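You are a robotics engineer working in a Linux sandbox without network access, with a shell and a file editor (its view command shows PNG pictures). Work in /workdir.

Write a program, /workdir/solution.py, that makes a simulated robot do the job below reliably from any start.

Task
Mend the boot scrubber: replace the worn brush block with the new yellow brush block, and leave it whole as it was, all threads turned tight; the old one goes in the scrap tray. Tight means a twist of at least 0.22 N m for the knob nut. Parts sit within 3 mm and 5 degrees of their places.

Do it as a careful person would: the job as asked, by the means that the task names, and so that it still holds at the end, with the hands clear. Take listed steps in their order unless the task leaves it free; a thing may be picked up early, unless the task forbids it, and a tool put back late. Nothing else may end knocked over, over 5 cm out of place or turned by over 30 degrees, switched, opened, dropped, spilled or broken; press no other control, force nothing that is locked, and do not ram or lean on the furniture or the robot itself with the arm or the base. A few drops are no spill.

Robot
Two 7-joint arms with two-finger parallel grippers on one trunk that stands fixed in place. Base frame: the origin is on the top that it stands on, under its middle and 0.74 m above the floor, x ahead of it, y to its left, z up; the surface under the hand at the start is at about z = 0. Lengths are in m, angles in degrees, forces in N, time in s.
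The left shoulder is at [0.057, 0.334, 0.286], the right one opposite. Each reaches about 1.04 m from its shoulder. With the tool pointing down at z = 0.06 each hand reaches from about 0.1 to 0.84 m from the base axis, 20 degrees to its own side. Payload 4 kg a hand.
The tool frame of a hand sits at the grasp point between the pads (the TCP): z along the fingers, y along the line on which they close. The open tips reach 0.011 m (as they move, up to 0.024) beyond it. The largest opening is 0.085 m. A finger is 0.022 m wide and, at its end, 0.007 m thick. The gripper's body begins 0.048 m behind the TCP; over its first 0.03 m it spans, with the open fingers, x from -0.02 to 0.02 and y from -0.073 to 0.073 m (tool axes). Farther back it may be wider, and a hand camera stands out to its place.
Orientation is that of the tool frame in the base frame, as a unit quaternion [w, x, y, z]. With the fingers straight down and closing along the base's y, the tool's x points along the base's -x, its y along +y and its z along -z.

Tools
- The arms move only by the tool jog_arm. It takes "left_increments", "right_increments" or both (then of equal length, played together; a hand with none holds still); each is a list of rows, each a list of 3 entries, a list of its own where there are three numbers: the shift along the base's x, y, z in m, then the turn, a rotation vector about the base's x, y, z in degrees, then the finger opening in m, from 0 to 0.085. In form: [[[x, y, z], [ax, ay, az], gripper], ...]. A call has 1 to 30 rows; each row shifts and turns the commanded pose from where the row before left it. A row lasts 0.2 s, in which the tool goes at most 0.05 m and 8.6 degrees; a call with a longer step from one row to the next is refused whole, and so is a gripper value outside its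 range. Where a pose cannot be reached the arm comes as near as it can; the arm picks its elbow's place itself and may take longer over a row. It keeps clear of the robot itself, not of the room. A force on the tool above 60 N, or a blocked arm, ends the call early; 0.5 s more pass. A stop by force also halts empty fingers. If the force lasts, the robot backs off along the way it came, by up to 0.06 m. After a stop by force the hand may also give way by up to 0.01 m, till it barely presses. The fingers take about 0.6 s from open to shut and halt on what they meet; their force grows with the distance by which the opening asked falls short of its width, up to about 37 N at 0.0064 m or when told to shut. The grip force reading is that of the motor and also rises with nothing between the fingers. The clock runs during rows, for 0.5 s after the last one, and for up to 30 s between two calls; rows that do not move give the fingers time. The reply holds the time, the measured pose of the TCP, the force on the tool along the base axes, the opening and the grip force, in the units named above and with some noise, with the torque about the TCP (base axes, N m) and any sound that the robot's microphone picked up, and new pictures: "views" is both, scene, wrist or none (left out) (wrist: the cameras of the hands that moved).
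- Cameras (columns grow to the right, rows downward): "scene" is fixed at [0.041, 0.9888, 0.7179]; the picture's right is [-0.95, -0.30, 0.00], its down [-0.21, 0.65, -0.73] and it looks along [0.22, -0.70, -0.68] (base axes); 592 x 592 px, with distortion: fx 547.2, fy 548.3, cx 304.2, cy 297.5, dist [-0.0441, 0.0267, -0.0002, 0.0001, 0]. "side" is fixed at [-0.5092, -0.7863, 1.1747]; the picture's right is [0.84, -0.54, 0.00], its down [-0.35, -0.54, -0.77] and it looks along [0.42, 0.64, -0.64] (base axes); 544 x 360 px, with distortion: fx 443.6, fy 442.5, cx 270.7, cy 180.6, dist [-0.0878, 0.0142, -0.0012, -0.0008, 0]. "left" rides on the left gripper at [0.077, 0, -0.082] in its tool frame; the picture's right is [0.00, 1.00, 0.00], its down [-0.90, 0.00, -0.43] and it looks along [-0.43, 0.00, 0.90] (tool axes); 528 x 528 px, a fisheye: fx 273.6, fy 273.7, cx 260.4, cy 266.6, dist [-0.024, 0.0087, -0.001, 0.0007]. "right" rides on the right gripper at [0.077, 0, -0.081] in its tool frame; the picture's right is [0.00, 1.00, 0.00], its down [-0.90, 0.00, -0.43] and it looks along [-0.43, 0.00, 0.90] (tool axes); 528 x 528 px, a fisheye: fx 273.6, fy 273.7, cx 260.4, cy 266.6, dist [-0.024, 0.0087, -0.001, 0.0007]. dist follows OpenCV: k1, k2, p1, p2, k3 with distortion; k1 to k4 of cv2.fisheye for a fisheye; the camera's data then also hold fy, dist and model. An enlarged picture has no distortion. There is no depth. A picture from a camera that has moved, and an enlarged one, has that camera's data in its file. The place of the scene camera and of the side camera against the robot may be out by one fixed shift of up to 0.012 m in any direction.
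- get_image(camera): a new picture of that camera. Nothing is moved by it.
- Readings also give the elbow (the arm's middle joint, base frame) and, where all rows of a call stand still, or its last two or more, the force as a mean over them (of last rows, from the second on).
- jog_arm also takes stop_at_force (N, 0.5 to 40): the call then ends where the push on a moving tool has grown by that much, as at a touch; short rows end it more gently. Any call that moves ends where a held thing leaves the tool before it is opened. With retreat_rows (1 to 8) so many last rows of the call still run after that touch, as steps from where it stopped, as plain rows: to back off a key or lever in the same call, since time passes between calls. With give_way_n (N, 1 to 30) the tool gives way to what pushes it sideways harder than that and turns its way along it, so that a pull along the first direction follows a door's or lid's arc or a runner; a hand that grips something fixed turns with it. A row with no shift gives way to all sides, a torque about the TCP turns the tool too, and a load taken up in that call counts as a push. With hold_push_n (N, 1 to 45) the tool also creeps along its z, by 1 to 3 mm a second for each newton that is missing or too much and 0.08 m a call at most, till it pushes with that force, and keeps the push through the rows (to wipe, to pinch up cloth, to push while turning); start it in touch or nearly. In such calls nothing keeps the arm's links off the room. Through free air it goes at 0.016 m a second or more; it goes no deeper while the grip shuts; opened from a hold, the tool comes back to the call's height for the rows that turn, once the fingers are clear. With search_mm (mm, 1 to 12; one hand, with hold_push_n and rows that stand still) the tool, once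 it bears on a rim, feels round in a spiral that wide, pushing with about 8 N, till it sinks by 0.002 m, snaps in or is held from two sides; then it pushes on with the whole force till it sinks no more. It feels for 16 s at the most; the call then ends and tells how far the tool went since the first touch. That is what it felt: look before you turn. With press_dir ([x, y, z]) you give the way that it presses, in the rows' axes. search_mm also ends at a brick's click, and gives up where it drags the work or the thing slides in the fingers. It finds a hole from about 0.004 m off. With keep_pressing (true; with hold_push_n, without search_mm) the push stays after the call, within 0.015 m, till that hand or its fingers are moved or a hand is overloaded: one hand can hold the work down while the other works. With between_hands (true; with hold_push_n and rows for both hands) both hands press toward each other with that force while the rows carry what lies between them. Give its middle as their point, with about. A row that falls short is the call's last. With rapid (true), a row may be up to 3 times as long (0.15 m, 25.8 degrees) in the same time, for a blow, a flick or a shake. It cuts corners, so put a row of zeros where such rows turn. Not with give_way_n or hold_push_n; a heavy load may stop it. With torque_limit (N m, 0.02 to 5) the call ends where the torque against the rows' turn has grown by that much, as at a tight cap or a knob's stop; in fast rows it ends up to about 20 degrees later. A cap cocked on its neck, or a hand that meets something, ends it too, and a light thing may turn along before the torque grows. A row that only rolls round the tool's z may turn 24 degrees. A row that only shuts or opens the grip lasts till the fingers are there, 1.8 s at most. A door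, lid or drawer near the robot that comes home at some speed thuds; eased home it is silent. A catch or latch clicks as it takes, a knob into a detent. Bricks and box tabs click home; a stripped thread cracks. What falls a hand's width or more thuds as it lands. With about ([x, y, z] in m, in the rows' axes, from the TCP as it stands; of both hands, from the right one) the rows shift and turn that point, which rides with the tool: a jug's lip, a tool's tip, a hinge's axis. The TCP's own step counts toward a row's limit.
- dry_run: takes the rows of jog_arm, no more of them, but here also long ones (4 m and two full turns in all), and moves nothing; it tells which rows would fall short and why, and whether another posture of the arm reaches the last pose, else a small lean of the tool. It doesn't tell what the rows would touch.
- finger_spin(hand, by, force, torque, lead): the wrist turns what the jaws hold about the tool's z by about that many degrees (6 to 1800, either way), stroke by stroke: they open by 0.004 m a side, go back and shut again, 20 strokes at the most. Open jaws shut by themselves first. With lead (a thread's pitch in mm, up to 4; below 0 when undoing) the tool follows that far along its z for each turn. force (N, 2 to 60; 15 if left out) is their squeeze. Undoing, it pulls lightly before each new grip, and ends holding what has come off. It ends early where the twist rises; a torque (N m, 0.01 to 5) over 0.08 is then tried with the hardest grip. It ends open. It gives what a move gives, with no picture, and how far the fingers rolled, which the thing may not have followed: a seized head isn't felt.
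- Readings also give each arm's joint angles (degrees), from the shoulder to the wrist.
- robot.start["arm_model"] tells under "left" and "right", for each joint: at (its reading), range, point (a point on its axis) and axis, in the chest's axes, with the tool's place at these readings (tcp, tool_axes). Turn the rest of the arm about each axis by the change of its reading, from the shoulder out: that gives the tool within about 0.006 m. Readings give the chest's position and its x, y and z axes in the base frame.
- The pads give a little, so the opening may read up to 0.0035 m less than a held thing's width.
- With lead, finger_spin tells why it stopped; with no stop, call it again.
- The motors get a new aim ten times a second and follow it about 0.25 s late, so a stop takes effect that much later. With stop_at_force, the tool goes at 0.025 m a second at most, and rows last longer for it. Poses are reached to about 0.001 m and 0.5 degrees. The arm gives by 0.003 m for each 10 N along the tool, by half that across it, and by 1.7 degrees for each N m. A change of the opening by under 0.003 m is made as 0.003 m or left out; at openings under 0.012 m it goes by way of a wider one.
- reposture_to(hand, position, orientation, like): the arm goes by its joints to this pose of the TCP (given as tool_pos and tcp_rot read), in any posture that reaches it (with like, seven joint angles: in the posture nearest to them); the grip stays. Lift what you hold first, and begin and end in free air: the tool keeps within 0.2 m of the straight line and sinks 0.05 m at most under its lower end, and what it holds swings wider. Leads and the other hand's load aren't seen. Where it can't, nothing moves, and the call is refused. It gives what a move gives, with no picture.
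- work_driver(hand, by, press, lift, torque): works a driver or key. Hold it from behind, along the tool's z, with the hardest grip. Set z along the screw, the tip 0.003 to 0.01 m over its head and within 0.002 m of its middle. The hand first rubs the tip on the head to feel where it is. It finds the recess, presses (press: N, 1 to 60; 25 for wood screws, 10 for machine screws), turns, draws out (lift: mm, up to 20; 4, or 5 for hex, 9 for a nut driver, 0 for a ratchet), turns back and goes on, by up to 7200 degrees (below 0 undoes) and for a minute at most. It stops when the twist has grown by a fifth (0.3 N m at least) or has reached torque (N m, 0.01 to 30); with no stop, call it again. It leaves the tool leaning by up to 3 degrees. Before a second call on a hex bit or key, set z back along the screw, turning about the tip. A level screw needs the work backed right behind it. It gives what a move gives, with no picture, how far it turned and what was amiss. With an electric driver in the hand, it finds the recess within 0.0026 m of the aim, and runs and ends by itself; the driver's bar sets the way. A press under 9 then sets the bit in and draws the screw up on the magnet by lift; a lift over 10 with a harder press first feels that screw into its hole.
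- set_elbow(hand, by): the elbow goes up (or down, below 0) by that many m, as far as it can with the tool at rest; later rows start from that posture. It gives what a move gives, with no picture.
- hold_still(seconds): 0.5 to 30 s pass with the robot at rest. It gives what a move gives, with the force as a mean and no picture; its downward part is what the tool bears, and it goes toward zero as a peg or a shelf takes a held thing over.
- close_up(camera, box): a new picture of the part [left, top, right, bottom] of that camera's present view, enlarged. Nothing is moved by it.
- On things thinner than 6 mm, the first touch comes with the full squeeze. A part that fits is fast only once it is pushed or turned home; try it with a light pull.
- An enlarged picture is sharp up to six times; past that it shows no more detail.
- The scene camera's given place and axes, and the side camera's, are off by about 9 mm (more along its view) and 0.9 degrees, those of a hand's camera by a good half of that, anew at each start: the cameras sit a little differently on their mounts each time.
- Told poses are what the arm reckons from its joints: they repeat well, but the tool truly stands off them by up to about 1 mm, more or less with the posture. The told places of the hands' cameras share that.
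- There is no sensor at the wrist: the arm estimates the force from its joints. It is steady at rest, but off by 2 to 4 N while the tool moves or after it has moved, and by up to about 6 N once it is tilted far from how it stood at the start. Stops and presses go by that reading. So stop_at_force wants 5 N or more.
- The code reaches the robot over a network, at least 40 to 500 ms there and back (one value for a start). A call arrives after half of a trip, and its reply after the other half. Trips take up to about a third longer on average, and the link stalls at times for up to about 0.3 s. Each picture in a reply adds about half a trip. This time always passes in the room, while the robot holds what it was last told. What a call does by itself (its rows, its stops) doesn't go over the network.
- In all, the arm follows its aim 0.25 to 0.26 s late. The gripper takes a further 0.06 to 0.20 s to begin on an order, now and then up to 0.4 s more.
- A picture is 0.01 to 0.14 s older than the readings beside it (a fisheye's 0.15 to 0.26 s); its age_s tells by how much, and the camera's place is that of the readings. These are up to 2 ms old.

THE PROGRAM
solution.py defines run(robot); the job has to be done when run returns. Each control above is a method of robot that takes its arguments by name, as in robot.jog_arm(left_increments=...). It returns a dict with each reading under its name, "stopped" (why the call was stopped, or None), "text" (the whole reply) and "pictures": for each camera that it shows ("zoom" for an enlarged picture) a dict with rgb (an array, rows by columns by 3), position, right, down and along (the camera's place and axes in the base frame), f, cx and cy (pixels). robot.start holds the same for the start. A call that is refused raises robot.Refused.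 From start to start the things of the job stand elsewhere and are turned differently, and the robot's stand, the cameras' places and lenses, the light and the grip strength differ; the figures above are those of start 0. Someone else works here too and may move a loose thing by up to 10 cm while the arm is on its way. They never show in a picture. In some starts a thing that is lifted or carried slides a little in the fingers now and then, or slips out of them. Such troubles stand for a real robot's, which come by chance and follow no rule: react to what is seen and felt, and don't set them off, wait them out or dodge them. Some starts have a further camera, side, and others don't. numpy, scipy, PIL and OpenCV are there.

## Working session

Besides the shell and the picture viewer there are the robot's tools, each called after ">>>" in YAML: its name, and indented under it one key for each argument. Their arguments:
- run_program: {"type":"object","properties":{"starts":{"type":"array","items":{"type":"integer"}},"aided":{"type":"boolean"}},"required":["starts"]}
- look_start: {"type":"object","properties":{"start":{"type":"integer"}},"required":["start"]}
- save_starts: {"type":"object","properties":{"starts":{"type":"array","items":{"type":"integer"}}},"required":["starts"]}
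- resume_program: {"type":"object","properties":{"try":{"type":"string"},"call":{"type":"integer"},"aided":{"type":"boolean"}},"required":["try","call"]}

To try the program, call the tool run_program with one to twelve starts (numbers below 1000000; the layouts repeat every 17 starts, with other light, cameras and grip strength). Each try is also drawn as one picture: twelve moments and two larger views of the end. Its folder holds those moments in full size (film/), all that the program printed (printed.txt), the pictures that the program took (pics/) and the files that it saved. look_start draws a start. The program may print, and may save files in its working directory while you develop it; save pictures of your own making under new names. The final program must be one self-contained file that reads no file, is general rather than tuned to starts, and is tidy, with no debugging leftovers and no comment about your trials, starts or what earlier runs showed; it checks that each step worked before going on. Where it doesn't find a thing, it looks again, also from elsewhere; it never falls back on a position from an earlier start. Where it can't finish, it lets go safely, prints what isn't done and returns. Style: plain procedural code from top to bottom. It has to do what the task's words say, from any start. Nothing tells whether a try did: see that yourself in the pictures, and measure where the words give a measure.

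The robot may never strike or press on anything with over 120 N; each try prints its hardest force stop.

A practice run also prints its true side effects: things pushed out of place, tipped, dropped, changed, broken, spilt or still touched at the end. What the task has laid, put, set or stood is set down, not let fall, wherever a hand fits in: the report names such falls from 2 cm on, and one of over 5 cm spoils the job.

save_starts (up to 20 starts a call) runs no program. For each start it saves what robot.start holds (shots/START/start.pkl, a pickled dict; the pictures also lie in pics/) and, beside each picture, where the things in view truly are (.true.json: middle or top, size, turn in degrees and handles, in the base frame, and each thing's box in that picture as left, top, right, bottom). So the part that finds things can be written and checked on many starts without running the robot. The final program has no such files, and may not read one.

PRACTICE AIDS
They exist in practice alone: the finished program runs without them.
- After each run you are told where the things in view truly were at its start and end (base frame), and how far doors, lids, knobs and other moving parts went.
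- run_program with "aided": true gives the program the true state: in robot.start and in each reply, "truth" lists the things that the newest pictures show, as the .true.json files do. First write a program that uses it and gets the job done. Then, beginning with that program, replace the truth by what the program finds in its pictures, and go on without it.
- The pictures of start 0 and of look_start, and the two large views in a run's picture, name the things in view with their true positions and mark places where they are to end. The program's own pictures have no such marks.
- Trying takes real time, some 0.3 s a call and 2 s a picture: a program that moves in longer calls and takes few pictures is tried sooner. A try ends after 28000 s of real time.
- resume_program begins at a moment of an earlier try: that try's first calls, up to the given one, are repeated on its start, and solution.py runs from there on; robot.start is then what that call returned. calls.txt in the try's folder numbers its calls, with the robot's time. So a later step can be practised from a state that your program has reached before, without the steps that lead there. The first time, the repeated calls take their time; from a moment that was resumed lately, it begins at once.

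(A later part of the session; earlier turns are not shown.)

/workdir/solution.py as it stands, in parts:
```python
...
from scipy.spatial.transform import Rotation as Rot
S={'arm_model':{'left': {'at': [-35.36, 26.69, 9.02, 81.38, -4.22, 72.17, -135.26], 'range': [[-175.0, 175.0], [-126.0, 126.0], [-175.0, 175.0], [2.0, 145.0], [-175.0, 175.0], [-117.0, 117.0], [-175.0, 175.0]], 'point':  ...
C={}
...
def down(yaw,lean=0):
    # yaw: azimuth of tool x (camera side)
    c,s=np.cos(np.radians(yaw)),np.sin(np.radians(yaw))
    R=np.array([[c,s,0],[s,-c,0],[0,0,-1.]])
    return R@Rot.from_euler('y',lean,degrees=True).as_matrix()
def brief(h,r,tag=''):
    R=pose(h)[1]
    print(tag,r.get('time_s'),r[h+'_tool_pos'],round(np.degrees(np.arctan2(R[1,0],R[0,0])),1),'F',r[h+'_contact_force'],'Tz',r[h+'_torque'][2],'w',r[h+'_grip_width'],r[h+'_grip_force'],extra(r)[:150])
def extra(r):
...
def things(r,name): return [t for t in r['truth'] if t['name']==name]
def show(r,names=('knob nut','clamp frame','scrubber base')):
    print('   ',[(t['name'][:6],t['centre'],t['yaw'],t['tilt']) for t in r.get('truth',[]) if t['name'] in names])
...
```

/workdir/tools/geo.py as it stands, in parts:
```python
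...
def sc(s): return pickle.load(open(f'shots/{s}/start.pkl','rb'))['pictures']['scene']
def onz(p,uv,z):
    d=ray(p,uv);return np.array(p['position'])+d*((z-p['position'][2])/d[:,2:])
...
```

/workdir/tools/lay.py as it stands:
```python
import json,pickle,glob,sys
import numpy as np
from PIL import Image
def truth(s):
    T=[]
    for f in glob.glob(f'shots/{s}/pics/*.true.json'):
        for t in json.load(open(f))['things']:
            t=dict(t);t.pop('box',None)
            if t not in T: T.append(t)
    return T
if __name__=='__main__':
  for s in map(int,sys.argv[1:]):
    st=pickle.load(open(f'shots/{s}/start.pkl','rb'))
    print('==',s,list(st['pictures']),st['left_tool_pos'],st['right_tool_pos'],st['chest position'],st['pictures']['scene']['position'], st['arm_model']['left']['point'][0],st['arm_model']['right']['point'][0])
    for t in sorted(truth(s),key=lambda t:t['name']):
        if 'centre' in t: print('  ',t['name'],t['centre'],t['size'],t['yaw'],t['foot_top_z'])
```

View /workdir/view/a.png

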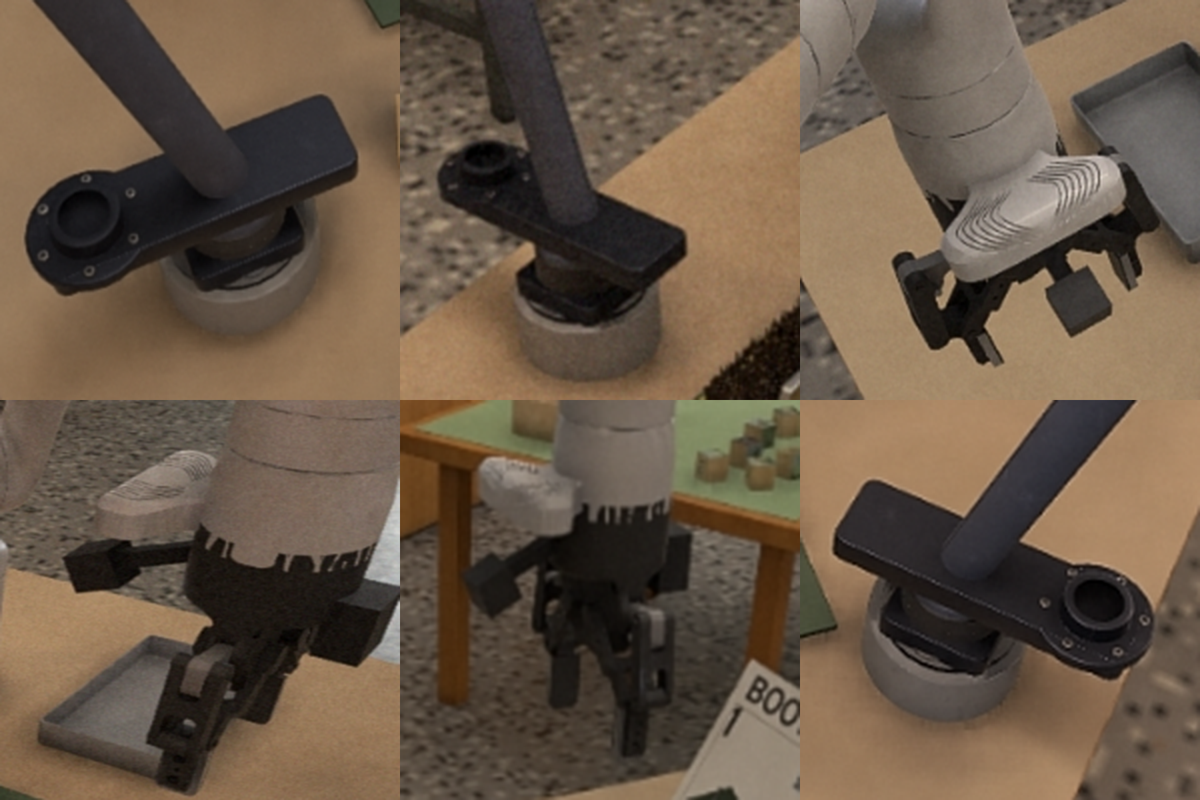

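```bash
mkdir -p /workdir/src; cd /workdir/src; cat > a_head.py <<'E'
"""Mend the boot scrubber: nuts off, frame off, change the worn brush block, frame on, nuts tight.

Poses are 4 x 4 matrices in the base frame. A thing's own frame lies in the middle of its underside,
with x along its length. Lengths are in m, angles in degrees.
"""
import itertools

import cv2
import numpy as np
from scipy import ndimage
from scipy.optimize import least_squares
from scipy.spatial.transform import Rotation

# The parts.
SIZE = {"base": (0.300, 0.170, 0.007), "block": (0.180, 0.050, 0.044), "frame": (0.276, 0.132, 0.046),
        "nut": (0.033, 0.033, 0.032), "tray": (0.240, 0.140, 0.035)}
KIND = {"base": "base", "tray": "tray", "frame": "frame", "worn block": "block", "new block": "block",
        "first nut": "nut", "second nut": "nut"}
STUD_X, STUD_TOP = 0.122, 0.041
SEAT_Y, SEAT_Z, FRAME_Z, NUT_Z, TRAY_FLOOR = 0.039, 0.007, 0.025, 0.029, 0.004
PITCH, THREAD = 0.00125, 0.0075
TIGHT = 0.50

# How each kind is gripped: its width there, the height of the pads on it, the opening round it.
WIDTH = {"block": 0.050, "frame": 0.008, "nut": 0.033}
PAD_Z = {"block": 0.014, "frame": 0.038, "nut": 0.024}
OPENING = {"block": 0.062, "frame": 0.026, "nut": 0.046}
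WIDE = 0.085

# The robot.
HANDS = ("left", "right")
SIDE = {"left": 1, "right": -1}
WRIST = 0.3095
UPPER_ARM, FOREARM = 0.4208, 0.3144
NEAREST, FARTHEST = 0.252, 0.727
HAND_BALLS = np.array([[0, 0.045, -0.06, 0.025], [0, -0.045, -0.06, 0.025], [0, 0, -0.11, 0.047],
                       [0, 0, -0.17, 0.05], [0, 0, -0.24, 0.05], [0, 0, -0.31, 0.06],
                       [0.085, 0, -0.097, 0.025], [-0.052, 0, -0.10, 0.03],
                       [0.06, 0.03, -0.16, 0.028], [0.06, -0.03, -0.16, 0.028]])
MAST = [((0, 0, 0), (0, 0, 0.04), 0.05), ((-0.085, 0, 0.115), (0.05, 0, 0.115), 0.028),
        ((-0.01, 0, 0.12), (-0.2, 0, 0.9), 0.018)]
HIGH = 0.37

# The map of the bench.
CELL = 0.004
MAP_X, MAP_Y = np.arange(-0.16, 1.06, CELL), np.arange(-1.0, 1.0, CELL)
TALL = 0.28

now = {}        # the newest readings
aim = {}        # hand -> commanded pose
jaws = {}       # hand -> commanded opening
shoulder = {}   # hand -> place of its shoulder
things = {}     # name -> pose where it last rested
held = {}       # hand -> (name, pose of the tool in that thing's frame)
fitted = set()  # names of the parts that are on the scrubber
room = {}       # maps of the bench


class Trouble(Exception):
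    """A step did not work."""


# ---------------------------------------------------------------- poses

def wrap(angle, period=360):
    return (angle + period / 2) % period - period / 2


def make_pose(position=(0, 0, 0), turn=(0, 0, 0)):
    pose = np.eye(4)
    pose[:3, :3] = cv2.Rodrigues(np.radians(np.array(turn, float)))[0]
    pose[:3, 3] = position
    return pose


def flat(x=0.0, y=0.0, z=0.0, yaw=0.0):
    return make_pose((x, y, z), (0, 0, yaw))


def inverse(pose):
    return np.linalg.inv(pose)


def apply(pose, points):
    return np.asarray(points, float) @ pose[:3, :3].T + pose[:3, 3]


def raised(pose, by):
    return flat(z=by) @ pose


def turn_of(pose):
    return Rotation.from_matrix(pose[:3, :3]).as_rotvec(degrees=True)


def yaw_of(pose):
    return np.degrees(np.arctan2(pose[1, 0], pose[0, 0]))


def tilt_of(pose):
    return np.degrees(np.arccos(np.clip(pose[2, 2], -1, 1)))


def apart(a, b):
    return np.linalg.norm(a[:2, 3] - b[:2, 3])


def tool_pose(hand):
    w, x, y, z = now[hand + "_tcp_rot"]
    return make_pose(now[hand + "_tool_pos"], Rotation.from_quat([x, y, z, w]).as_rotvec(degrees=True))


DOWN = make_pose(turn=(180, 0, 0))


def grip_on(kind, yaw=0.0, lean=0.0, along=0.0):
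    """The tool's pose in the frame of a thing that it grips. It leans about the line on which it closes."""
    tips = 0.0243 - 0.057 + np.sqrt(0.057 ** 2 - (WIDTH[kind] / 2 - 0.0063) ** 2)
    corner = 0.011 * abs(np.sin(np.radians(lean))) - 0.01 * (1 - np.cos(np.radians(lean)))
    pads = flat(along, 0, PAD_Z[kind] + (0 if kind == "nut" else corner), yaw)
    return pads @ DOWN @ make_pose(turn=(0, lean, 0)) @ flat(z=0.01 - tips)


def place_of(name):
    """Where a part belongs on the scrubber. The base's y points to the side of the worn block."""
    local = {"first nut": flat(STUD_X, 0, NUT_Z), "second nut": flat(-STUD_X, 0, NUT_Z), "frame": flat(z=FRAME_Z),
             "worn block": flat(0, SEAT_Y, SEAT_Z), "new block": flat(0, SEAT_Y, SEAT_Z)}
    return things["base"] @ local[name]


E
cat > b_plan.py <<'E'
# ---------------------------------------------------------------- reach and room

def arm_state(hand, pose):
    """A tool pose as bearing and radius of the wrist, height, roll against the bearing, and tilt."""
    wrist = pose[:3, 3] - WRIST * pose[:3, 2] - shoulder[hand]
    bearing = np.degrees(np.arctan2(wrist[1], wrist[0]))
    yaw = np.degrees(np.arctan2(pose[0, 1], -pose[1, 1]))
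    tilt = turn_of(inverse(flat(yaw=yaw) @ DOWN) @ pose)
    return np.array([bearing, np.hypot(wrist[0], wrist[1]), pose[2, 3], wrap(yaw - bearing), *tilt])


def state_pose(hand, state):
    bearing, radius, height, roll = state[:4]
    pose = flat(yaw=bearing + roll) @ DOWN @ make_pose(turn=state[4:])
    wrist = shoulder[hand][:2] + radius * np.array([np.cos(np.radians(bearing)), np.sin(np.radians(bearing))])
    pose[:3, 3] = [*(wrist + WRIST * pose[:2, 2]), height]
    return pose


def on_map(layer, points):
    points = np.asarray(points)
    rows = np.clip(np.rint((points[..., 0] - MAP_X[0]) / CELL).astype(int), 0, len(MAP_X) - 1)
    columns = np.clip(np.rint((points[..., 1] - MAP_Y[0]) / CELL).astype(int), 0, len(MAP_Y) - 1)
    return layer[rows, columns]


def hand_room(hand, pose):
    """The gap between the hand and the tall things: the mast, the arms' feet and what stands on the bench."""
    centres, radii = apply(pose, HAND_BALLS[:, :3]), HAND_BALLS[:, 3]
    return (tall_gap(hand, centres) - radii).min()


def tall_gap(hand, points):
    gap = np.hypot(on_map(room["to tall"], points), np.maximum(points[:, 2] - TALL, 0))
    feet = [((*shoulder[h][:2], 0), (*shoulder[h][:2], 0.3 if h == hand else 0.7), 0.052) for h in HANDS]
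    for start, end, radius in MAST + feet:
        start, axis = np.array(start), np.subtract(end, start)
        share = np.clip((points - start) @ axis / (axis @ axis), 0, 1)
        gap = np.minimum(gap, np.linalg.norm(points - start - share[:, None] * axis, axis=1) - radius)
    return gap


def low_gap(points, without=()):
    """The distance of points from the things of the job."""
    boxes = [(pose, SIZE[KIND[name]]) for name, pose in things.items() if name not in without]
    boxes += [(things["base"], (0.184, 0.132, 0.052)), (things["base"], (0.26, 0.02, STUD_TOP))]
    gap = np.full(len(points), 1.0)
    for pose, size in boxes:
        half = np.array(size) / 2
        outside = np.abs(apply(inverse(pose), points) - [0, 0, half[2]]) - half
        gap = np.minimum(gap, np.linalg.norm(np.maximum(outside, 0), axis=1))
    return gap


def underside(kind):
    length, width, _ = SIZE[kind]
    return np.array([(x, y, 0) for x in np.linspace(-length / 2, length / 2, int(length / 0.025) + 2)
                     for y in np.linspace(-width / 2, width / 2, int(width / 0.025) + 2)])


def strain(hand, pose):
    """How awkward a tool pose is for an arm; infinite where it cannot go there."""
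    wrist = pose[:3, 3] - WRIST * pose[:3, 2] - shoulder[hand]
    stretch = np.linalg.norm(wrist)
    bearing = np.degrees(np.arctan2(wrist[1], wrist[0]))
    roll = abs(wrap(np.degrees(np.arctan2(pose[0, 1], -pose[1, 1])) - bearing))
    if not NEAREST < stretch < FARTHEST or np.hypot(wrist[0], wrist[1]) < 0.16 or abs(bearing) > 125 or roll > 150:
        return np.inf
    gap = hand_room(hand, pose)
    if gap < 0.006:
        return np.inf
    return (max(0, 0.04 - gap) * 100 + max(0, 0.28 - stretch) * 40 + max(0, stretch - 0.68) * 30
            + (roll / 110) ** 4)


def column_strain(hand, pose, height):
    """The strain of coming down on a pose from above."""
    low = strain(hand, pose)
    return low if low == np.inf else max(low, *(strain(hand, raised(pose, height * s)) for s in (0.5, 1)))


def route(hand, goal):
    """Poses that lead round the arm's foot to the goal, no higher than the things on the way ask for."""
    first, last = arm_state(hand, aim[hand]), arm_state(hand, goal)
    span = now[hand + "_grip_width"] / 2 + 0.01
    low_points, without = np.array([(x, y, 0.024) for x in (-0.011, 0.011) for y in (-span, 0, span)]), ()
    if hand in held:
        name, grip = held[hand]
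        low_points, without = np.vstack([low_points, apply(inverse(grip), underside(KIND[name]))]), (name,)

    def gaps(pose):
        points = apply(pose, low_points)
        return np.array([min(hand_room(hand, pose), tall_gap(hand, points).min()), low_gap(points, without).min()])

    wanted = np.minimum([0.03, 0.015], np.minimum(gaps(aim[hand]), gaps(goal)) - 0.002)
    change = np.abs(last - first)
    count = int(max(np.radians(change[0]) * max(first[1], last[1]) / 0.02, change[1] / 0.02, change[3:].max() / 8)) + 2
    shares = np.linspace(0, 1, count)
    floor = min(first[2], last[2])
    ways = itertools.product((0, 0.02, 0.04, 0.06, 0.09, 0.13, 0.2, 0.28, 0.34), (0, -0.05, 0.05, -0.1, 0.1, -0.2, 0.2))
    for lift, bulge in sorted(ways, key=lambda way: 2 * way[0] + abs(way[1])):
        states = first + shares[:, None] * (last - first)
        states[:, 1] += bulge * np.sin(np.pi * shares)
        states[:, 2] = np.maximum(states[:, 2], floor + lift)
        poses = [state_pose(hand, state) for state in states]
        if all(NEAREST - 0.004 < np.linalg.norm(pose[:3, 3] - WRIST * pose[:3, 2] - shoulder[hand]) < FARTHEST + 0.003
               and state[1] > 0.15 and (gaps(pose) >= wanted).all() for pose, state in zip(poses, states)):
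            return poses + [goal]
    raise Trouble(f"no free way for the {hand} hand")


def grips(kind):
    """The ways to grip a kind of thing, each with what it costs."""
    yaws = range(0, 360, 30) if kind == "nut" else (0, 180)
    alongs = {"nut": (0,), "frame": (0,), "block": (0, -0.02, 0.02, -0.038, 0.038)}[kind]
    return [(abs(lean) / 6 + abs(along) * 70, grip_on(kind, yaw, lean, along))
            for yaw in yaws for lean in (0, -8, 8, -15, 15, -22, 22, -30, 30) for along in alongs]


def ways_to_take(name, goals=()):
    """(hand, grip) pairs that take a thing where it lies and reach one of the goals with it, best first."""
    ways = []
    for hand in HANDS:
        for cost, grip in grips(KIND[name]):
            cost += column_strain(hand, things[name] @ grip, 0.08)
            if goals and cost < np.inf:
                cost += min(column_strain(hand, goal @ grip, 0.06) for goal in goals)
            if cost < np.inf:
                ways.append((cost + 0.3 * is_resting(hand), hand, grip))
    return [way[1:] for way in sorted(ways, key=lambda way: way[0])]


def free_spot(name, hand, grip, for_both=False):
    """A bare place on the bench, near the thing, where this hand can set it down."""
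    kind, source = KIND[name], things[name]
    spots = np.array([(x, y, 0) for x in np.arange(0.08, 0.8, 0.02) for y in np.arange(-0.8, 0.8, 0.02)])
    radii = {h: np.linalg.norm(spots[:, :2] - shoulder[h][:2], axis=1) for h in HANDS}
    costs = 10 * np.linalg.norm(spots[:, :2] - source[:2, 3], axis=1)
    for h in HANDS if for_both else (hand,):
        costs += (200 if for_both else 20) * np.maximum(0, np.abs(radii[h] - 0.47) - 0.15)
    usable = (on_map(room["to foreign"], spots) > SIZE[kind][1] / 2 + 0.02) & (low_gap(spots, (name,)) > 0.04)
    outline, best = underside(kind), (np.inf, None)
    for index in sorted(np.flatnonzero(usable), key=costs.__getitem__):
        if costs[index] > best[0]:
            break
        for turn in (0, -30, 30, -60, 60, -90, 90):
            spot = flat(*spots[index], yaw_of(source) + turn)
            points = apply(spot, outline)
            margin = min(on_map(room["to foreign"], points).min(), low_gap(points, (name,)).min(),
                         tall_gap(hand, points + [0, 0, 0.1]).min())
            if margin > (0.035 if kind == "nut" else 0.02):
                cost = (costs[index] + abs(turn) / 90 + 60 * max(0, 0.05 - margin)
                        + column_strain(hand, spot @ grip, 0.12))
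                if cost < best[0]:
                    best = (cost, spot)
    return best[1]


def sector(name):
    """(hand, lean, lowest yaw, highest yaw) of the strokes that turn a nut on its stud."""
    axis, best = flat(*place_of(name)[:3, 3]), (np.inf, None)
    for hand, lean in itertools.product(HANDS, (0, -8, 8, -15, 15, -22, 22, -30, 30)):
        yaws = arm_state(hand, axis @ DOWN)[0] + np.arange(-150, 151, 15)
        strains = [column_strain(hand, axis @ grip_on("nut", yaw, lean), 0.05) for yaw in yaws]
        for low, high in itertools.combinations(range(len(yaws)), 2):
            if 3 <= high - low <= 14:
                cost = abs(lean) / 4 + max(strains[low:high + 1]) + 40 / (high - low)
                if cost < best[0]:
                    best = (cost, (hand, lean, yaws[low], yaws[high]))
    if best[1] is None:
        raise Trouble(f"no hand can turn the {name}")
    return best[1]


E
cat > c_move.py <<'E'
# ---------------------------------------------------------------- moving

def rows_through(start, poses, opening, step, turn):
    """Rows for jog_arm that lead in straight pieces through the poses."""
    rows = []
    for pose in poses:
        shift, spin = pose[:3, 3] - start[:3, 3], turn_of(pose @ inverse(start))
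        count = int(np.ceil(max(np.linalg.norm(shift) / step, np.linalg.norm(spin) / turn) - 1e-4))
        rows += [[(shift / count).tolist(), (spin / count).tolist(), float(opening)] for _ in range(count)]
        start = pose
    return rows


def follow(robot, hand, poses, step=0.03, turn=8.5, **limits):
    """Move through the poses. Returns whether it got to the end; only a move with limits may stop short."""
    rows = rows_through(aim[hand], poses, jaws[hand], step, turn)
    for first in range(0, len(rows), 30):
        reply = robot.jog_arm(**{hand + "_increments": rows[first:first + 30]}, **limits)
        now.update(reply)
        fell_short = "short by" in reply["text"]
        if reply["stopped"] or fell_short:
            aim[hand] = tool_pose(hand)
            if fell_short or not limits:
                raise Trouble(f"the {hand} hand stopped: {reply['stopped'] or 'out of reach'}")
            return False
    aim[hand] = poses[-1]
    return True


def set_jaws(robot, hand, opening):
    jaws[hand] = opening
    now.update(robot.jog_arm(**{hand + "_increments": [[[0, 0, 0], [0, 0, 0], float(opening)]]}))


def rest_pose(hand):
    return state_pose(hand, [75 * SIDE[hand], 0.33, HIGH, 0, 0, 0, 0])


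def is_resting(hand):
    return np.linalg.norm(aim[hand][:3, 3] - rest_pose(hand)[:3, 3]) < 0.02


def rest(robot, hand):
    if not is_resting(hand):
        follow(robot, hand, route(hand, rest_pose(hand)), step=0.045)


def travel(robot, hand, goal):
    """Take one hand to a pose in free air, with the other one out of its way."""
    rest(robot, HANDS[1 - HANDS.index(hand)])
    follow(robot, hand, route(hand, goal))


def unfold(robot, hand):
    """Raise an arm and bring it to its rest with the elbow up and the wrist in the middle of its range."""
    follow(robot, hand, [raised(aim[hand], max(0.0, HIGH - aim[hand][2, 3]))])
    pose = rest_pose(hand)
    wrist = pose[:3, 3] + [0, 0, WRIST] - shoulder[hand]
    stretch = np.linalg.norm(wrist)
    elbow = np.degrees(np.arccos((stretch ** 2 - UPPER_ARM ** 2 - FOREARM ** 2) / (2 * UPPER_ARM * FOREARM)))
    upper = np.degrees(np.arccos(wrist[2] / stretch)
                       - np.arccos((UPPER_ARM ** 2 + stretch ** 2 - FOREARM ** 2) / (2 * UPPER_ARM * stretch)))
    joints = [-SIDE[hand] * arm_state(hand, pose)[0], upper, 0, elbow, 0, 180 - upper - elbow, 0]
    x, y, z, w = Rotation.from_matrix(pose[:3, :3]).as_quat().tolist()
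    now.update(robot.reposture_to(hand=hand, position=pose[:3, 3].tolist(), orientation=[w, x, y, z],
                                  like=[float(angle) for angle in joints]))
    aim[hand] = tool_pose(hand) if now["stopped"] else pose


def lower(robot, hand, goal, beyond=0.003):
    """Go straight down to a pose and a little beyond, till something is felt. Returns the height left."""
    line = aim[hand]
    if not follow(robot, hand, [raised(goal, -beyond)], step=0.003, stop_at_force=6):
        aim[hand] = raised(goal, aim[hand][2, 3] - goal[2, 3])
    return tool_pose(hand)[2, 3] - goal[2, 3]


E
cat > x_aided.py <<'E'
# ---- aided job
def true_list(label):
    return [t for t in now['truth'] if t['name']==label]
def true_pose(name, near):
    label={'first nut':'knob nut','second nut':'knob nut','frame':'clamp frame','worn block':'worn brush block','new block':'yellow brush block'}[name]
    c=true_list(label)
    if name=='new block': c=[t for t in c if np.linalg.norm(np.array(t['centre'][:2])-apply(things['base'],[0,-SEAT_Y,0])[:2])>0.01 or t['centre'][2]>0.035]
    if not c: return None
    t=min(c,key=lambda t:np.linalg.norm(np.array(t['centre'][:2])-near[:2,3]))
    yaw=yaw_of(near) if 'nut' in name else yaw_of(near)+wrap(t['yaw']-yaw_of(near),180)
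    return flat(t['centre'][0],t['centre'][1],t['centre'][2]-SIZE[KIND[name]][2]/2,yaw),t['tilt']
def snap(robot,hand,label):
    LOG['label']=label
    now.update(robot.get_image(camera=hand))
def see(robot,hand,name,label):
    snap(robot,hand,label+' '+name)
    r=true_pose(name,things[name])
    if r is None: return False
    p,tilt=r
    if apart(p,things[name])>0.0015 or abs(wrap(yaw_of(p)-yaw_of(things[name])))>1.2 or tilt>3:
        d=apart(p,things[name]); print('MOVED',name,label,round(d,4),'tilt',tilt,now['time_s']); things[name]=p
        return d>0.01
    return False
def see_held(robot,hand,label):
    name,grip=held[hand]
    snap(robot,hand,'held '+label+' '+name)
    exp=tool_pose(hand)@inverse(grip)
    r=true_pose(name,exp)
    if r: print('  held',label,name,((inverse(exp)@r[0])[:3,3]*1000).round(1),'tilt',r[1],'w',now[hand+'_grip_width'],now['time_s'])
    if now[hand+'_grip_width']<WIDTH[KIND[name]]*0.4: raise Trouble('lost '+name)
def survey(robot):
    seen={}
    for hand in HANDS:
        for b,r in ((75,0.33),(20,0.40),(-22,0.56),(-62,0.33)):
            travel(robot,hand,state_pose(hand,[b*SIDE[hand],r,HIGH,0,0,0,0]))
            snap(robot,hand,'survey')
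            for t in now['truth']: seen[(t['name'],tuple(t.get('centre',t.get('top'))))]=t
    T=list(seen.values())
    g=lambda n:[t for t in T if t['name']==n]
    a,b=[np.array(t['centre'][:2]) for t in g('knob nut')][-2:]
    base=flat(*(a+b)/2,0,np.degrees(np.arctan2(*(a-b)[::-1])))
    if apply(inverse(base),g('worn brush block')[-1]['centre'])[1]<0: base=base@flat(yaw=180)
    things['base']=base
    for n in ('first nut','second nut','frame','worn block'): things[n]=place_of(n)
    t=[t for t in g('yellow brush block') if t['centre'][2]<0.025][-1]; things['new block']=flat(*t['centre'][:2],0,t['yaw'])
    t=g('scrap tray')[-1]; things['tray']=flat(*t.get('centre',t.get('top'))[:2],0,t['yaw'])
    P=np.stack([*np.meshgrid(MAP_X,MAP_Y,indexing='ij'),np.zeros((len(MAP_X),len(MAP_Y)))],-1)
    def foot(ts):
        m=np.zeros(P.shape[:2],bool)
        for t in ts: m|=(np.abs(apply(inverse(flat(*t['centre'][:2],0,t['yaw'])),P)[...,:2])<np.array(t['size'][:2])/2).all(-1)
        return m
    tall=foot(g('leaflet'))
    room['to tall']=ndimage.distance_transform_edt(~tall)*CELL
    side=things['tray'][0,3]>0.6
    off=(np.abs(P[...,1])>0.38) if side else (P[...,0]>0.68)
    room['to foreign']=ndimage.distance_transform_edt(~(tall|off|foot(g('repair log book'))))*CELL
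def over(robot,hand,name,grip):
    kind=KIND[name]
    h=next(h for h in (0.14,0.11,0.08,0.05) if strain(hand,raised(things[name]@grip,h))<np.inf)
    jaws[hand]=WIDE
    travel(robot,hand,raised(things[name]@grip,h))
    if see(robot,hand,name,'high'): return False
    jaws[hand]=OPENING[kind]
    follow(robot,hand,[raised(things[name]@grip,SIZE[kind][2]-PAD_Z[kind]+0.022)])
    if see(robot,hand,name,'low'): return False
    follow(robot,hand,[raised(things[name]@grip,SIZE[kind][2]-PAD_Z[kind]+0.018)])
    left=lower(robot,hand,things[name]@grip,0)
    if left>0.002: print('  descent stopped',name,left,now[hand+'_contact_force'])
    return True
def take(robot,name,goals=()):
    for _ in range(3):
        ways=ways_to_take(name,goals); direct=bool(ways)
        hand,grip=(ways or ways_to_take(name))[0]
        print('take',name,hand,arm_state(hand,things[name]@grip).round(2),grip[0,3].round(3),direct,now['time_s'])
        if over(robot,hand,name,grip): break
    set_jaws(robot,hand,0); held[hand]=(name,inverse(things[name])@aim[hand])
    see_held(robot,hand,'gripped')
    ok=follow(robot,hand,[raised(aim[hand],0.02)],step=0.005,stop_at_force=15)
    print('  lift',ok,now[hand+'_contact_force'])
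    if not ok: raise Trouble('stuck')
    follow(robot,hand,[raised(aim[hand],0.045 if name=='worn block' else 0.025)])
    see_held(robot,hand,'lifted')
    return hand,direct
def put(robot,hand,goal,hover):
    name,grip=held[hand];kind=KIND[name]
    travel(robot,hand,raised(goal@grip,hover))
    see_held(robot,hand,'hover')
    if hover>0.03:
        follow(robot,hand,[raised(goal@grip,0.02)],step=0.005,stop_at_force=8); see_held(robot,hand,'near')
    left=lower(robot,hand,goal@grip)
    print('  put',name,'left',round(left,4),now[hand+'_contact_force'],now['time_s'])
    see_held(robot,hand,'down')
    set_jaws(robot,hand,OPENING[kind]); del held[hand]; things[name]=goal
    follow(robot,hand,[raised(aim[hand],0.06)],step=0.015)
    jaws[hand]=WIDE
    h=next(h for h in (0.07,0.04,0.01,0.001) if h<0.002 or strain(hand,raised(aim[hand],h))<np.inf)
    follow(robot,hand,[raised(aim[hand],h)])
    see(robot,hand,name,'after')
def set_aside(robot,hand,both=False):
    name,grip=held[hand]
    spot=free_spot(name,hand,grip,both); print('  spot',spot[:2,3],yaw_of(spot))
    put(robot,hand,spot,0.02)
def bring(robot,name,goals):
    for _ in range(2):
        hand,direct=take(robot,name,goals)
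        if direct: break
        set_aside(robot,hand,True)
    return hand,min(goals,key=lambda g:column_strain(hand,g@held[hand][1],0.06))
def spin(robot,hand,axis,by,rise,turn=None,**limits):
    start=aim[hand]
    rolls=start[2,2]<-0.99999 and apart(start,axis)<1e-4
    turn=turn or (20 if rolls else 8)
    n=int(np.ceil(abs(by)/turn))
    poses=[axis@flat(z=rise*s,yaw=by*s)@inverse(axis)@start for s in np.arange(1,n+1)/n]
    ok=follow(robot,hand,poses,turn=turn+0.1,**limits)
    if ok: return by
    done=wrap(yaw_of(aim[hand]@inverse(start))-by/2)+by/2
    aim[hand]=axis@flat(z=rise*done/by,yaw=done)@inverse(axis)@start
    return done
def undo(robot,name):
    hand,lean,lo,hi=sector(name); print('undo',name,hand,lean,lo,hi,now['time_s'])
    axis=things[name]=flat(*place_of(name)[:3,3])
    over(robot,hand,name,grip_on('nut',(lo+hi)/2,lean))
    yaw=(lo+hi)/2; total=0
    for i in range(60):
        spin(robot,hand,axis,lo-yaw,0); yaw=lo
        if i==0: snap(robot,hand,'round '+name)
        set_jaws(robot,hand,0)
        d=spin(robot,hand,axis,hi-lo,PITCH*(hi-lo)/360,torque_limit=0.9); total+=d; yaw+=d
        if d!=hi-lo: print('  torque stop',total,now[hand+'_torque'])
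        if total>5.6*360:
            z0=tool_pose(hand)[2,3];a=aim[hand];f0=now[hand+'_contact_force'][2]
            follow(robot,hand,[raised(a,0.004)],step=0.002)
            print('  pull',round(total),round(tool_pose(hand)[2,3]-z0,4),f0,now[hand+'_contact_force'][2])
            if tool_pose(hand)[2,3]-z0>0.0028 and now[hand+'_contact_force'][2]-f0>-3.5: break
            follow(robot,hand,[a])
        set_jaws(robot,hand,OPENING['nut'])
        if i==0: snap(robot,hand,'round '+name)
    held[hand]=(name,inverse(raised(axis,THREAD+0.004))@aim[hand])
    ok=follow(robot,hand,[raised(aim[hand],0.015)],step=0.005,stop_at_force=10)
    if not ok: raise Trouble('nut stuck')
    see_held(robot,hand,'lifted')
    set_aside(robot,hand)
def do_up(robot,name):
    hand,lean,lo,hi=sector(name); print('do up',name,hand,lean,lo,hi,now['time_s'])
    axis=flat(*place_of(name)[:3,3])
    for _ in range(3):
        things[name]=flat(*things[name][:3,3])
        y=min(range(0,360,15),key=lambda y:column_strain(hand,things[name]@grip_on('nut',y,lean),0.08)+abs(wrap(y-hi))/200)
        grip=grip_on('nut',y,lean)
        if over(robot,hand,name,grip): break
    set_jaws(robot,hand,0); held[hand]=(name,grip_on('nut',hi,lean)); see_held(robot,hand,'gripped')
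    follow(robot,hand,[raised(aim[hand],0.02)])
    top=raised(axis,THREAD)@held[hand][1]
    travel(robot,hand,raised(top,0.02)); see_held(robot,hand,'hover')
    left=lower(robot,hand,top); print('  on stud',round(left,4),now[hand+'_contact_force'])
    see_held(robot,hand,'down')
    follow(robot,hand,[raised(aim[hand],-0.0015)])
    total=0;yaw=hi
    for i in range(60):
        slow=total+hi-lo>5.3*360
        d=spin(robot,hand,axis,lo-hi,PITCH*(lo-hi)/360,turn=5 if slow else None,torque_limit=0.35 if slow else 0.5); total-=d; yaw+=d
        tz=now[hand+'_torque'][2]
        if i<2 or d!=lo-hi: print('  stroke',round(total),tz,[(t['centre'][2],round(wrap(t['yaw']-yaw_of(things['base']),180))) for t in true_list('knob nut')])
        if d!=lo-hi and total>1500:
            for k in range(8):
                if now[hand+'_torque'][2]>0.6: break
                spin(robot,hand,axis,-3,0,turn=3)
                print('   ',now[hand+'_torque'][2],[round(wrap(t['yaw']-yaw_of(things['base']),180)) for t in true_list('knob nut')])
            break
        set_jaws(robot,hand,OPENING['nut']); held.pop(hand,None)
        if i==0: snap(robot,hand,'started '+name)
        spin(robot,hand,axis,hi-yaw,0.0015 if i==0 else 0); yaw=hi
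        set_jaws(robot,hand,0)
    set_jaws(robot,hand,OPENING['nut']); print('   released',now[hand+'_torque'][2]); things[name]=axis
    snap(robot,hand,'tight '+name)
    follow(robot,hand,[raised(aim[hand],0.05)],step=0.015)
def run(robot):
    now.update(robot.start)
    for hand in HANDS:
        aim[hand],jaws[hand]=tool_pose(hand),WIDE
        shoulder[hand]=np.array([*robot.start['arm_model'][hand]['point'][0][:2],0])+now['chest position']
    for hand in HANDS: unfold(robot,hand)
    survey(robot)
    try:
        for n in ('first nut','second nut'): undo(robot,n)
        hand,_=take(robot,'frame'); set_aside(robot,hand)
        hand,goal=bring(robot,'worn block',[things['tray']@flat(z=TRAY_FLOOR,yaw=y) for y in (0,180)]); put(robot,hand,goal,0.05)
        hand,goal=bring(robot,'new block',[place_of('new block')@flat(yaw=y) for y in (0,180)]); put(robot,hand,goal,0.06)
        hand,goal=bring(robot,'frame',[place_of('frame')]); put(robot,hand,goal,0.045)
        for n in ('second nut','first nut'): do_up(robot,n)
        for hand in HANDS: rest(robot,hand)
    except Trouble as e:
        print('TROUBLE',e,now['time_s'],now['text'][-400:])
E
cat > z_dev.py <<'E'


LOG={'label':'','calls':[]}
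_run=run
class _Spy:
    def __init__(s,r): s.r=r; s.start=r.start; s.Refused=r.Refused
    def __getattr__(s,n):
        f=getattr(s.r,n)
        def g(**k):
            import traceback
            r=f(**k)
            e={a:b for a,b in r.items() if a not in('pictures','text')}
            e['call']=n; e['label']=LOG['label']; e['args']={a:(b if 'incr' not in a else len(b)) for a,b in k.items()}
            e['stack']=[x.name for x in traceback.extract_stack()[:-1]][-7:]
            e['extra']=[l for l in r['text'].split('\n') if not l.startswith(('left_','right_','chest','time_s','left joints','right joints'))]
            if r.get('pictures'):
                e['now']={a:b for a,b in now.items() if a.startswith(('left_','right_','time_s'))}
                e['things']=dict(things); e['held']=dict(held); e['aim']=dict(aim); e['fitted']=set(fitted)
                e['mount']=dict(globals().get('mount',{}))
                e['pics']={c:{a:(b if a!='rgb' else cv2.imencode('.png',b)[1].tobytes()) for a,b in p.items()} for c,p in r['pictures'].items()}
            LOG['calls'].append(e)
            return r
        return g
def run(robot):
    import pickle,io,contextlib,traceback
    out=io.StringIO()
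    try:
        with contextlib.redirect_stdout(out): _run(_Spy(robot))
    except Exception:
        out.write(traceback.format_exc())
        raise
    finally:
        pickle.dump(LOG['calls'],open('log.pkl','wb')); open('out.txt','w').write(out.getvalue())
        print(out.getvalue()[-160:])
E
cat a_head.py b_plan.py c_move.py x_aided.py z_dev.py > ../solution.py; cd ..; python3 -c "import solution"; df -h . | tail -1
```

```text
/dev/vda        252G  1.5G   80G   2% /
```

```bash
cd /workdir; cat > tools/mock.py <<'E'
import sys,pickle,time,importlib
sys.path[:0]=['.','tools']
import numpy as np
from lay import truth
from scipy.spatial.transform import Rotation as Rot
import solution as S
class M:
    Refused=Exception
    def __init__(s,n):
        s.start=pickle.load(open(f'shots/{n}/start.pkl','rb')); s.start['truth']=truth(n); s.T={}; s.t=0;s.w={'left':.085,'right':.085};s.n=0
        for h in S.HANDS:
            q=s.start[h+'_tcp_rot'];T=np.eye(4);T[:3,:3]=Rot.from_quat(q[1:]+q[:1]).as_matrix();T[:3,3]=s.start[h+'_tool_pos'];s.T[h]=T
    def rep(s,stopped=None):
        r={'stopped':stopped,'text':'','time_s':round(s.t)};s.n+=1
        for h,T in s.T.items():
            q=Rot.from_matrix(T[:3,:3]).as_quat();r[h+'_tool_pos']=T[:3,3].tolist();r[h+'_tcp_rot']=[q[3],*q[:3]];r[h+'_grip_width']=max(s.w[h],0.03);r[h+'_torque']=[0,0,0.7]
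        return r
    def jog_arm(s,**k):
        for h in S.HANDS:
            for a,b,w in k.get(h+'_increments',[]):
                assert np.linalg.norm(a)<=0.05
                s.T[h][:3,3]+=a;s.T[h][:3,:3]=Rot.from_rotvec(b,degrees=True).as_matrix()@s.T[h][:3,:3];s.t+=.2;s.w[h]=w
        s.t+=.8
        return s.rep('t' if k.get('torque_limit')==0.35 and False else None)
    def reposture_to(s,hand,position,orientation,like):
        s.T[hand][:3,3]=position;s.T[hand][:3,:3]=Rot.from_quat(orientation[1:]+orientation[:1]).as_matrix();return s.rep()
    def get_image(s,camera): return {}
import io,contextlib
for n in map(int,sys.argv[1:]):
    importlib.reload(S);t=time.time();o=io.StringIO()
    try:
        with contextlib.redirect_stdout(o): S._run(M(n))
    except Exception as e:
        import traceback;o.write(traceback.format_exc()[-500:].replace('\n  ','\n'))
    L=[l for l in o.getvalue().split('\n') if not l.startswith(('  ','MOVED','do up'))]
    print('==',n,round(time.time()-t,1),' | '.join(' '.join(l.split()) for l in L))
E
sed -i 's/^def true_pose(name, near):/def true_pose(name, near):\n    if "MOCK" in __import__("os").environ: return None/' src/x_aided.py
sed -i "s/arm_state(hand,things\[name\]@grip).round(2),grip\[0,3\].round(3)/arm_state(hand,things[name]@grip)[[1,3,5]].round(2).tolist(),grip[0,3].round(3)/" src/x_aided.py
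cd src; cat a_head.py b_plan.py c_move.py x_aided.py z_dev.py > ../solution.py; cd ..; MOCK=1 python3 tools/mock.py $(seq 0 16) | sed -E 's/([0-9]+)\.[0-9]{5,}/\1/g; s/undo (first|second) nut/N/g; s/take //g; s/ block//g'
```

```text
== 0 0.0 return np.array([min(hand_room(hand, pose), tall_gap(hand, points).min()), low_gap(points, without).min()]) | File "/workdir/solution.py", line 160, in hand_room | File "/workdir/solution.py", line 164, in tall_gap | KeyError: 'to tall' | 
== 1 0.0 return np.array([min(hand_room(hand, pose), tall_gap(hand, points).min()), low_gap(points, without).min()]) | File "/workdir/solution.py", line 160, in hand_room | File "/workdir/solution.py", line 164, in tall_gap | KeyError: 'to tall' | 
== 2 0.0 return np.array([min(hand_room(hand, pose), tall_gap(hand, points).min()), low_gap(points, without).min()]) | File "/workdir/solution.py", line 160, in hand_room | File "/workdir/solution.py", line 164, in tall_gap | KeyError: 'to tall' | 
== 3 0.0 return np.array([min(hand_room(hand, pose), tall_gap(hand, points).min()), low_gap(points, without).min()]) | File "/workdir/solution.py", line 160, in hand_room | File "/workdir/solution.py", line 164, in tall_gap | KeyError: 'to tall' | 
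== 4 0.0 return np.array([min(hand_room(hand, pose), tall_gap(hand, points).min()), low_gap(points, without).min()]) | File "/workdir/solution.py", line 160, in hand_room | File "/workdir/solution.py", line 164, in tall_gap | KeyError: 'to tall' | 
== 5 0.0 return np.array([min(hand_room(hand, pose), tall_gap(hand, points).min()), low_gap(points, without).min()]) | File "/workdir/solution.py", line 160, in hand_room | File "/workdir/solution.py", line 164, in tall_gap | KeyError: 'to tall' | 
== 6 0.0 return np.array([min(hand_room(hand, pose), tall_gap(hand, points).min()), low_gap(points, without).min()]) | File "/workdir/solution.py", line 160, in hand_room | File "/workdir/solution.py", line 164, in tall_gap | KeyError: 'to tall' | 
== 7 0.0 return np.array([min(hand_room(hand, pose), tall_gap(hand, points).min()), low_gap(points, without).min()]) | File "/workdir/solution.py", line 160, in hand_room | File "/workdir/solution.py", line 164, in tall_gap | KeyError: 'to tall' | 
== 8 0.0 return np.array([min(hand_room(hand, pose), tall_gap(hand, points).min()), low_gap(points, without).min()]) | File "/workdir/solution.py", line 160, in hand_room | File "/workdir/solution.py", line 164, in tall_gap | KeyError: 'to tall' | 
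== 9 0.0 return np.array([min(hand_room(hand, pose), tall_gap(hand, points).min()), low_gap(points, without).min()]) | File "/workdir/solution.py", line 160, in hand_room | File "/workdir/solution.py", line 164, in tall_gap | KeyError: 'to tall' | 
== 10 0.0 return np.array([min(hand_room(hand, pose), tall_gap(hand, points).min()), low_gap(points, without).min()]) | File "/workdir/solution.py", line 160, in hand_room | File "/workdir/solution.py", line 164, in tall_gap | KeyError: 'to tall' | 
== 11 0.0 return np.array([min(hand_room(hand, pose), tall_gap(hand, points).min()), low_gap(points, without).min()]) | File "/workdir/solution.py", line 160, in hand_room | File "/workdir/solution.py", line 164, in tall_gap | KeyError: 'to tall' | 
== 12 0.0 return np.array([min(hand_room(hand, pose), tall_gap(hand, points).min()), low_gap(points, without).min()]) | File "/workdir/solution.py", line 160, in hand_room | File "/workdir/solution.py", line 164, in tall_gap | KeyError: 'to tall' | 
== 13 0.0 return np.array([min(hand_room(hand, pose), tall_gap(hand, points).min()), low_gap(points, without).min()]) | File "/workdir/solution.py", line 160, in hand_room | File "/workdir/solution.py", line 164, in tall_gap | KeyError: 'to tall' | 
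== 14 0.0 return np.array([min(hand_room(hand, pose), tall_gap(hand, points).min()), low_gap(points, without).min()]) | File "/workdir/solution.py", line 160, in hand_room | File "/workdir/solution.py", line 164, in tall_gap | KeyError: 'to tall' | 
== 15 0.0 return np.array([min(hand_room(hand, pose), tall_gap(hand, points).min()), low_gap(points, without).min()]) | File "/workdir/solution.py", line 160, in hand_room | File "/workdir/solution.py", line 164, in tall_gap | KeyError: 'to tall' | 
== 16 0.0 return np.array([min(hand_room(hand, pose), tall_gap(hand, points).min()), low_gap(points, without).min()]) | File "/workdir/solution.py", line 160, in hand_room | File "/workdir/solution.py", line 164, in tall_gap | KeyError: 'to tall' | 
```

```bash
cd /workdir; python3 - <<'E'
s=open('src/b_plan.py').read()
s=s.replace('''    boxes += [(things["base"], (0.184, 0.132, 0.052)), (things["base"], (0.26, 0.02, STUD_TOP))]
''','''    if "base" in things:
        boxes += [(things["base"], (0.184, 0.132, 0.052)), (things["base"], (0.26, 0.02, STUD_TOP))]
''')
open('src/b_plan.py','w').write(s)
s=open('src/x_aided.py').read()
s=s.replace("    for hand in HANDS: unfold","    room['to tall']=np.zeros((len(MAP_X),len(MAP_Y)))\n    for hand in HANDS: unfold")
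open('src/x_aided.py','w').write(s)
E
cat > tools/mk.sh <<'E'
cd /workdir/src; cat a_head.py b_plan.py c_move.py x_aided.py z_dev.py > ../solution.py; cd ..
[ -n "$1" ] && MOCK=1 python3 tools/mock.py $@ | sed -E 's/([0-9]+)\.[0-9]{5,}/\1/g; s/undo (first|second) nut/N/g; s/take //g; s/ block//g' | cut -c1-420
E
bash tools/mk.sh 0 1
```

```text
== 0 0.7 N right 0 -16 163 42 | TROUBLE no free way for the right hand 138 | 
== 1 3.0 N left 0 -140 69 41 | N left 0 -157 52 157 | frame left [0.4, 28.34, -0.0] 0.0 True 256 | xtlib.redirect_stdout(o): S._run(M(n)) | File "/workdir/solution.py", line 571, in run | File "/workdir/solution.py", line 484, in set_aside | TypeError: 'NoneType' object is not subscriptable | 
```

```bash
cd /workdir; python3 - <<'E'
import sys,os;sys.path[:0]=['.','tools'];os.environ['MOCK']='1'
from geo import *
print(onz(sc(1),[(553,205),(408,590),(0,335),(160,215),(0,575)],0))
print(onz(sc(0),[(542,155),(542,590),(0,372),(0,560),(200,110)],0))
sys.argv=['x']
import mock
S=mock.S
S._run(mock.M(0))
print(S.arm_state('right',S.aim['right']),S.held.keys())
E
```

```text
[[-0.2296  0.4497  0.    ]
 [ 0.7849  0.42    0.    ]
 [ 0.6607 -0.3278  0.    ]
 [ 0.2006 -0.3387  0.    ]
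 [ 0.9647  0.0063  0.    ]]
[[-0.1667 -0.4711  0.    ]
 [-0.1661  0.6714  0.    ]
 [ 0.709   0.5897  0.    ]
 [ 0.4966  0.8454  0.    ]
 [ 0.8311 -0.4434  0.    ]]
undo first nut right 0 -16.308828808448865 163.69117119155112 42
  pull 2160 0.004 0.0 0.0
  spot [0.1  0.16] 0.0
TROUBLE no free way for the right hand 138 
[73.6912  0.698   0.0929 90.      0.     -0.      0.    ] dict_keys(['right'])
```

```bash
cd /workdir; python3 - <<'E'
import sys,os;sys.path[:0]=['.','tools'];os.environ['MOCK']='1'
from geo import *
sys.argv=['x']
import mock
S=mock.S
S._run(mock.M(0))
h='right';n,g=S.held[h]
spot=S.free_spot(n,h,g);goal=S.raised(spot@g,0.02)
a,b=S.arm_state(h,S.aim[h]),S.arm_state(h,goal);print(a,b)
for s in np.linspace(0,1,8):
    st=a+s*(b-a);st[2]=0.13;T=S.state_pose(h,st);print(T[:3,3],round(S.hand_room(h,T),3))
E
```

```text
undo first nut right 0 -16.308828808448865 163.69117119155112 42
  pull 2160 0.004 0.0 0.0
  spot [0.1  0.16] 0.0
TROUBLE no free way for the right hand 138 
[73.6912  0.698   0.0929 90.      0.     -0.      0.    ] [85.3322  0.4915  0.0574 78.359   0.     -0.      0.    ]
[0.256 0.34  0.13 ] 0.042
[0.229  0.3169 0.13  ] 0.011
[0.2036 0.2928 0.13  ] -0.014
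[0.1796 0.2677 0.13  ] -0.023
[0.1573 0.2419 0.13  ] -0.016
[0.1366 0.2153 0.13  ] -0.006
[0.1175 0.1879 0.13  ] 0.017
[0.1  0.16 0.13] 0.045
```

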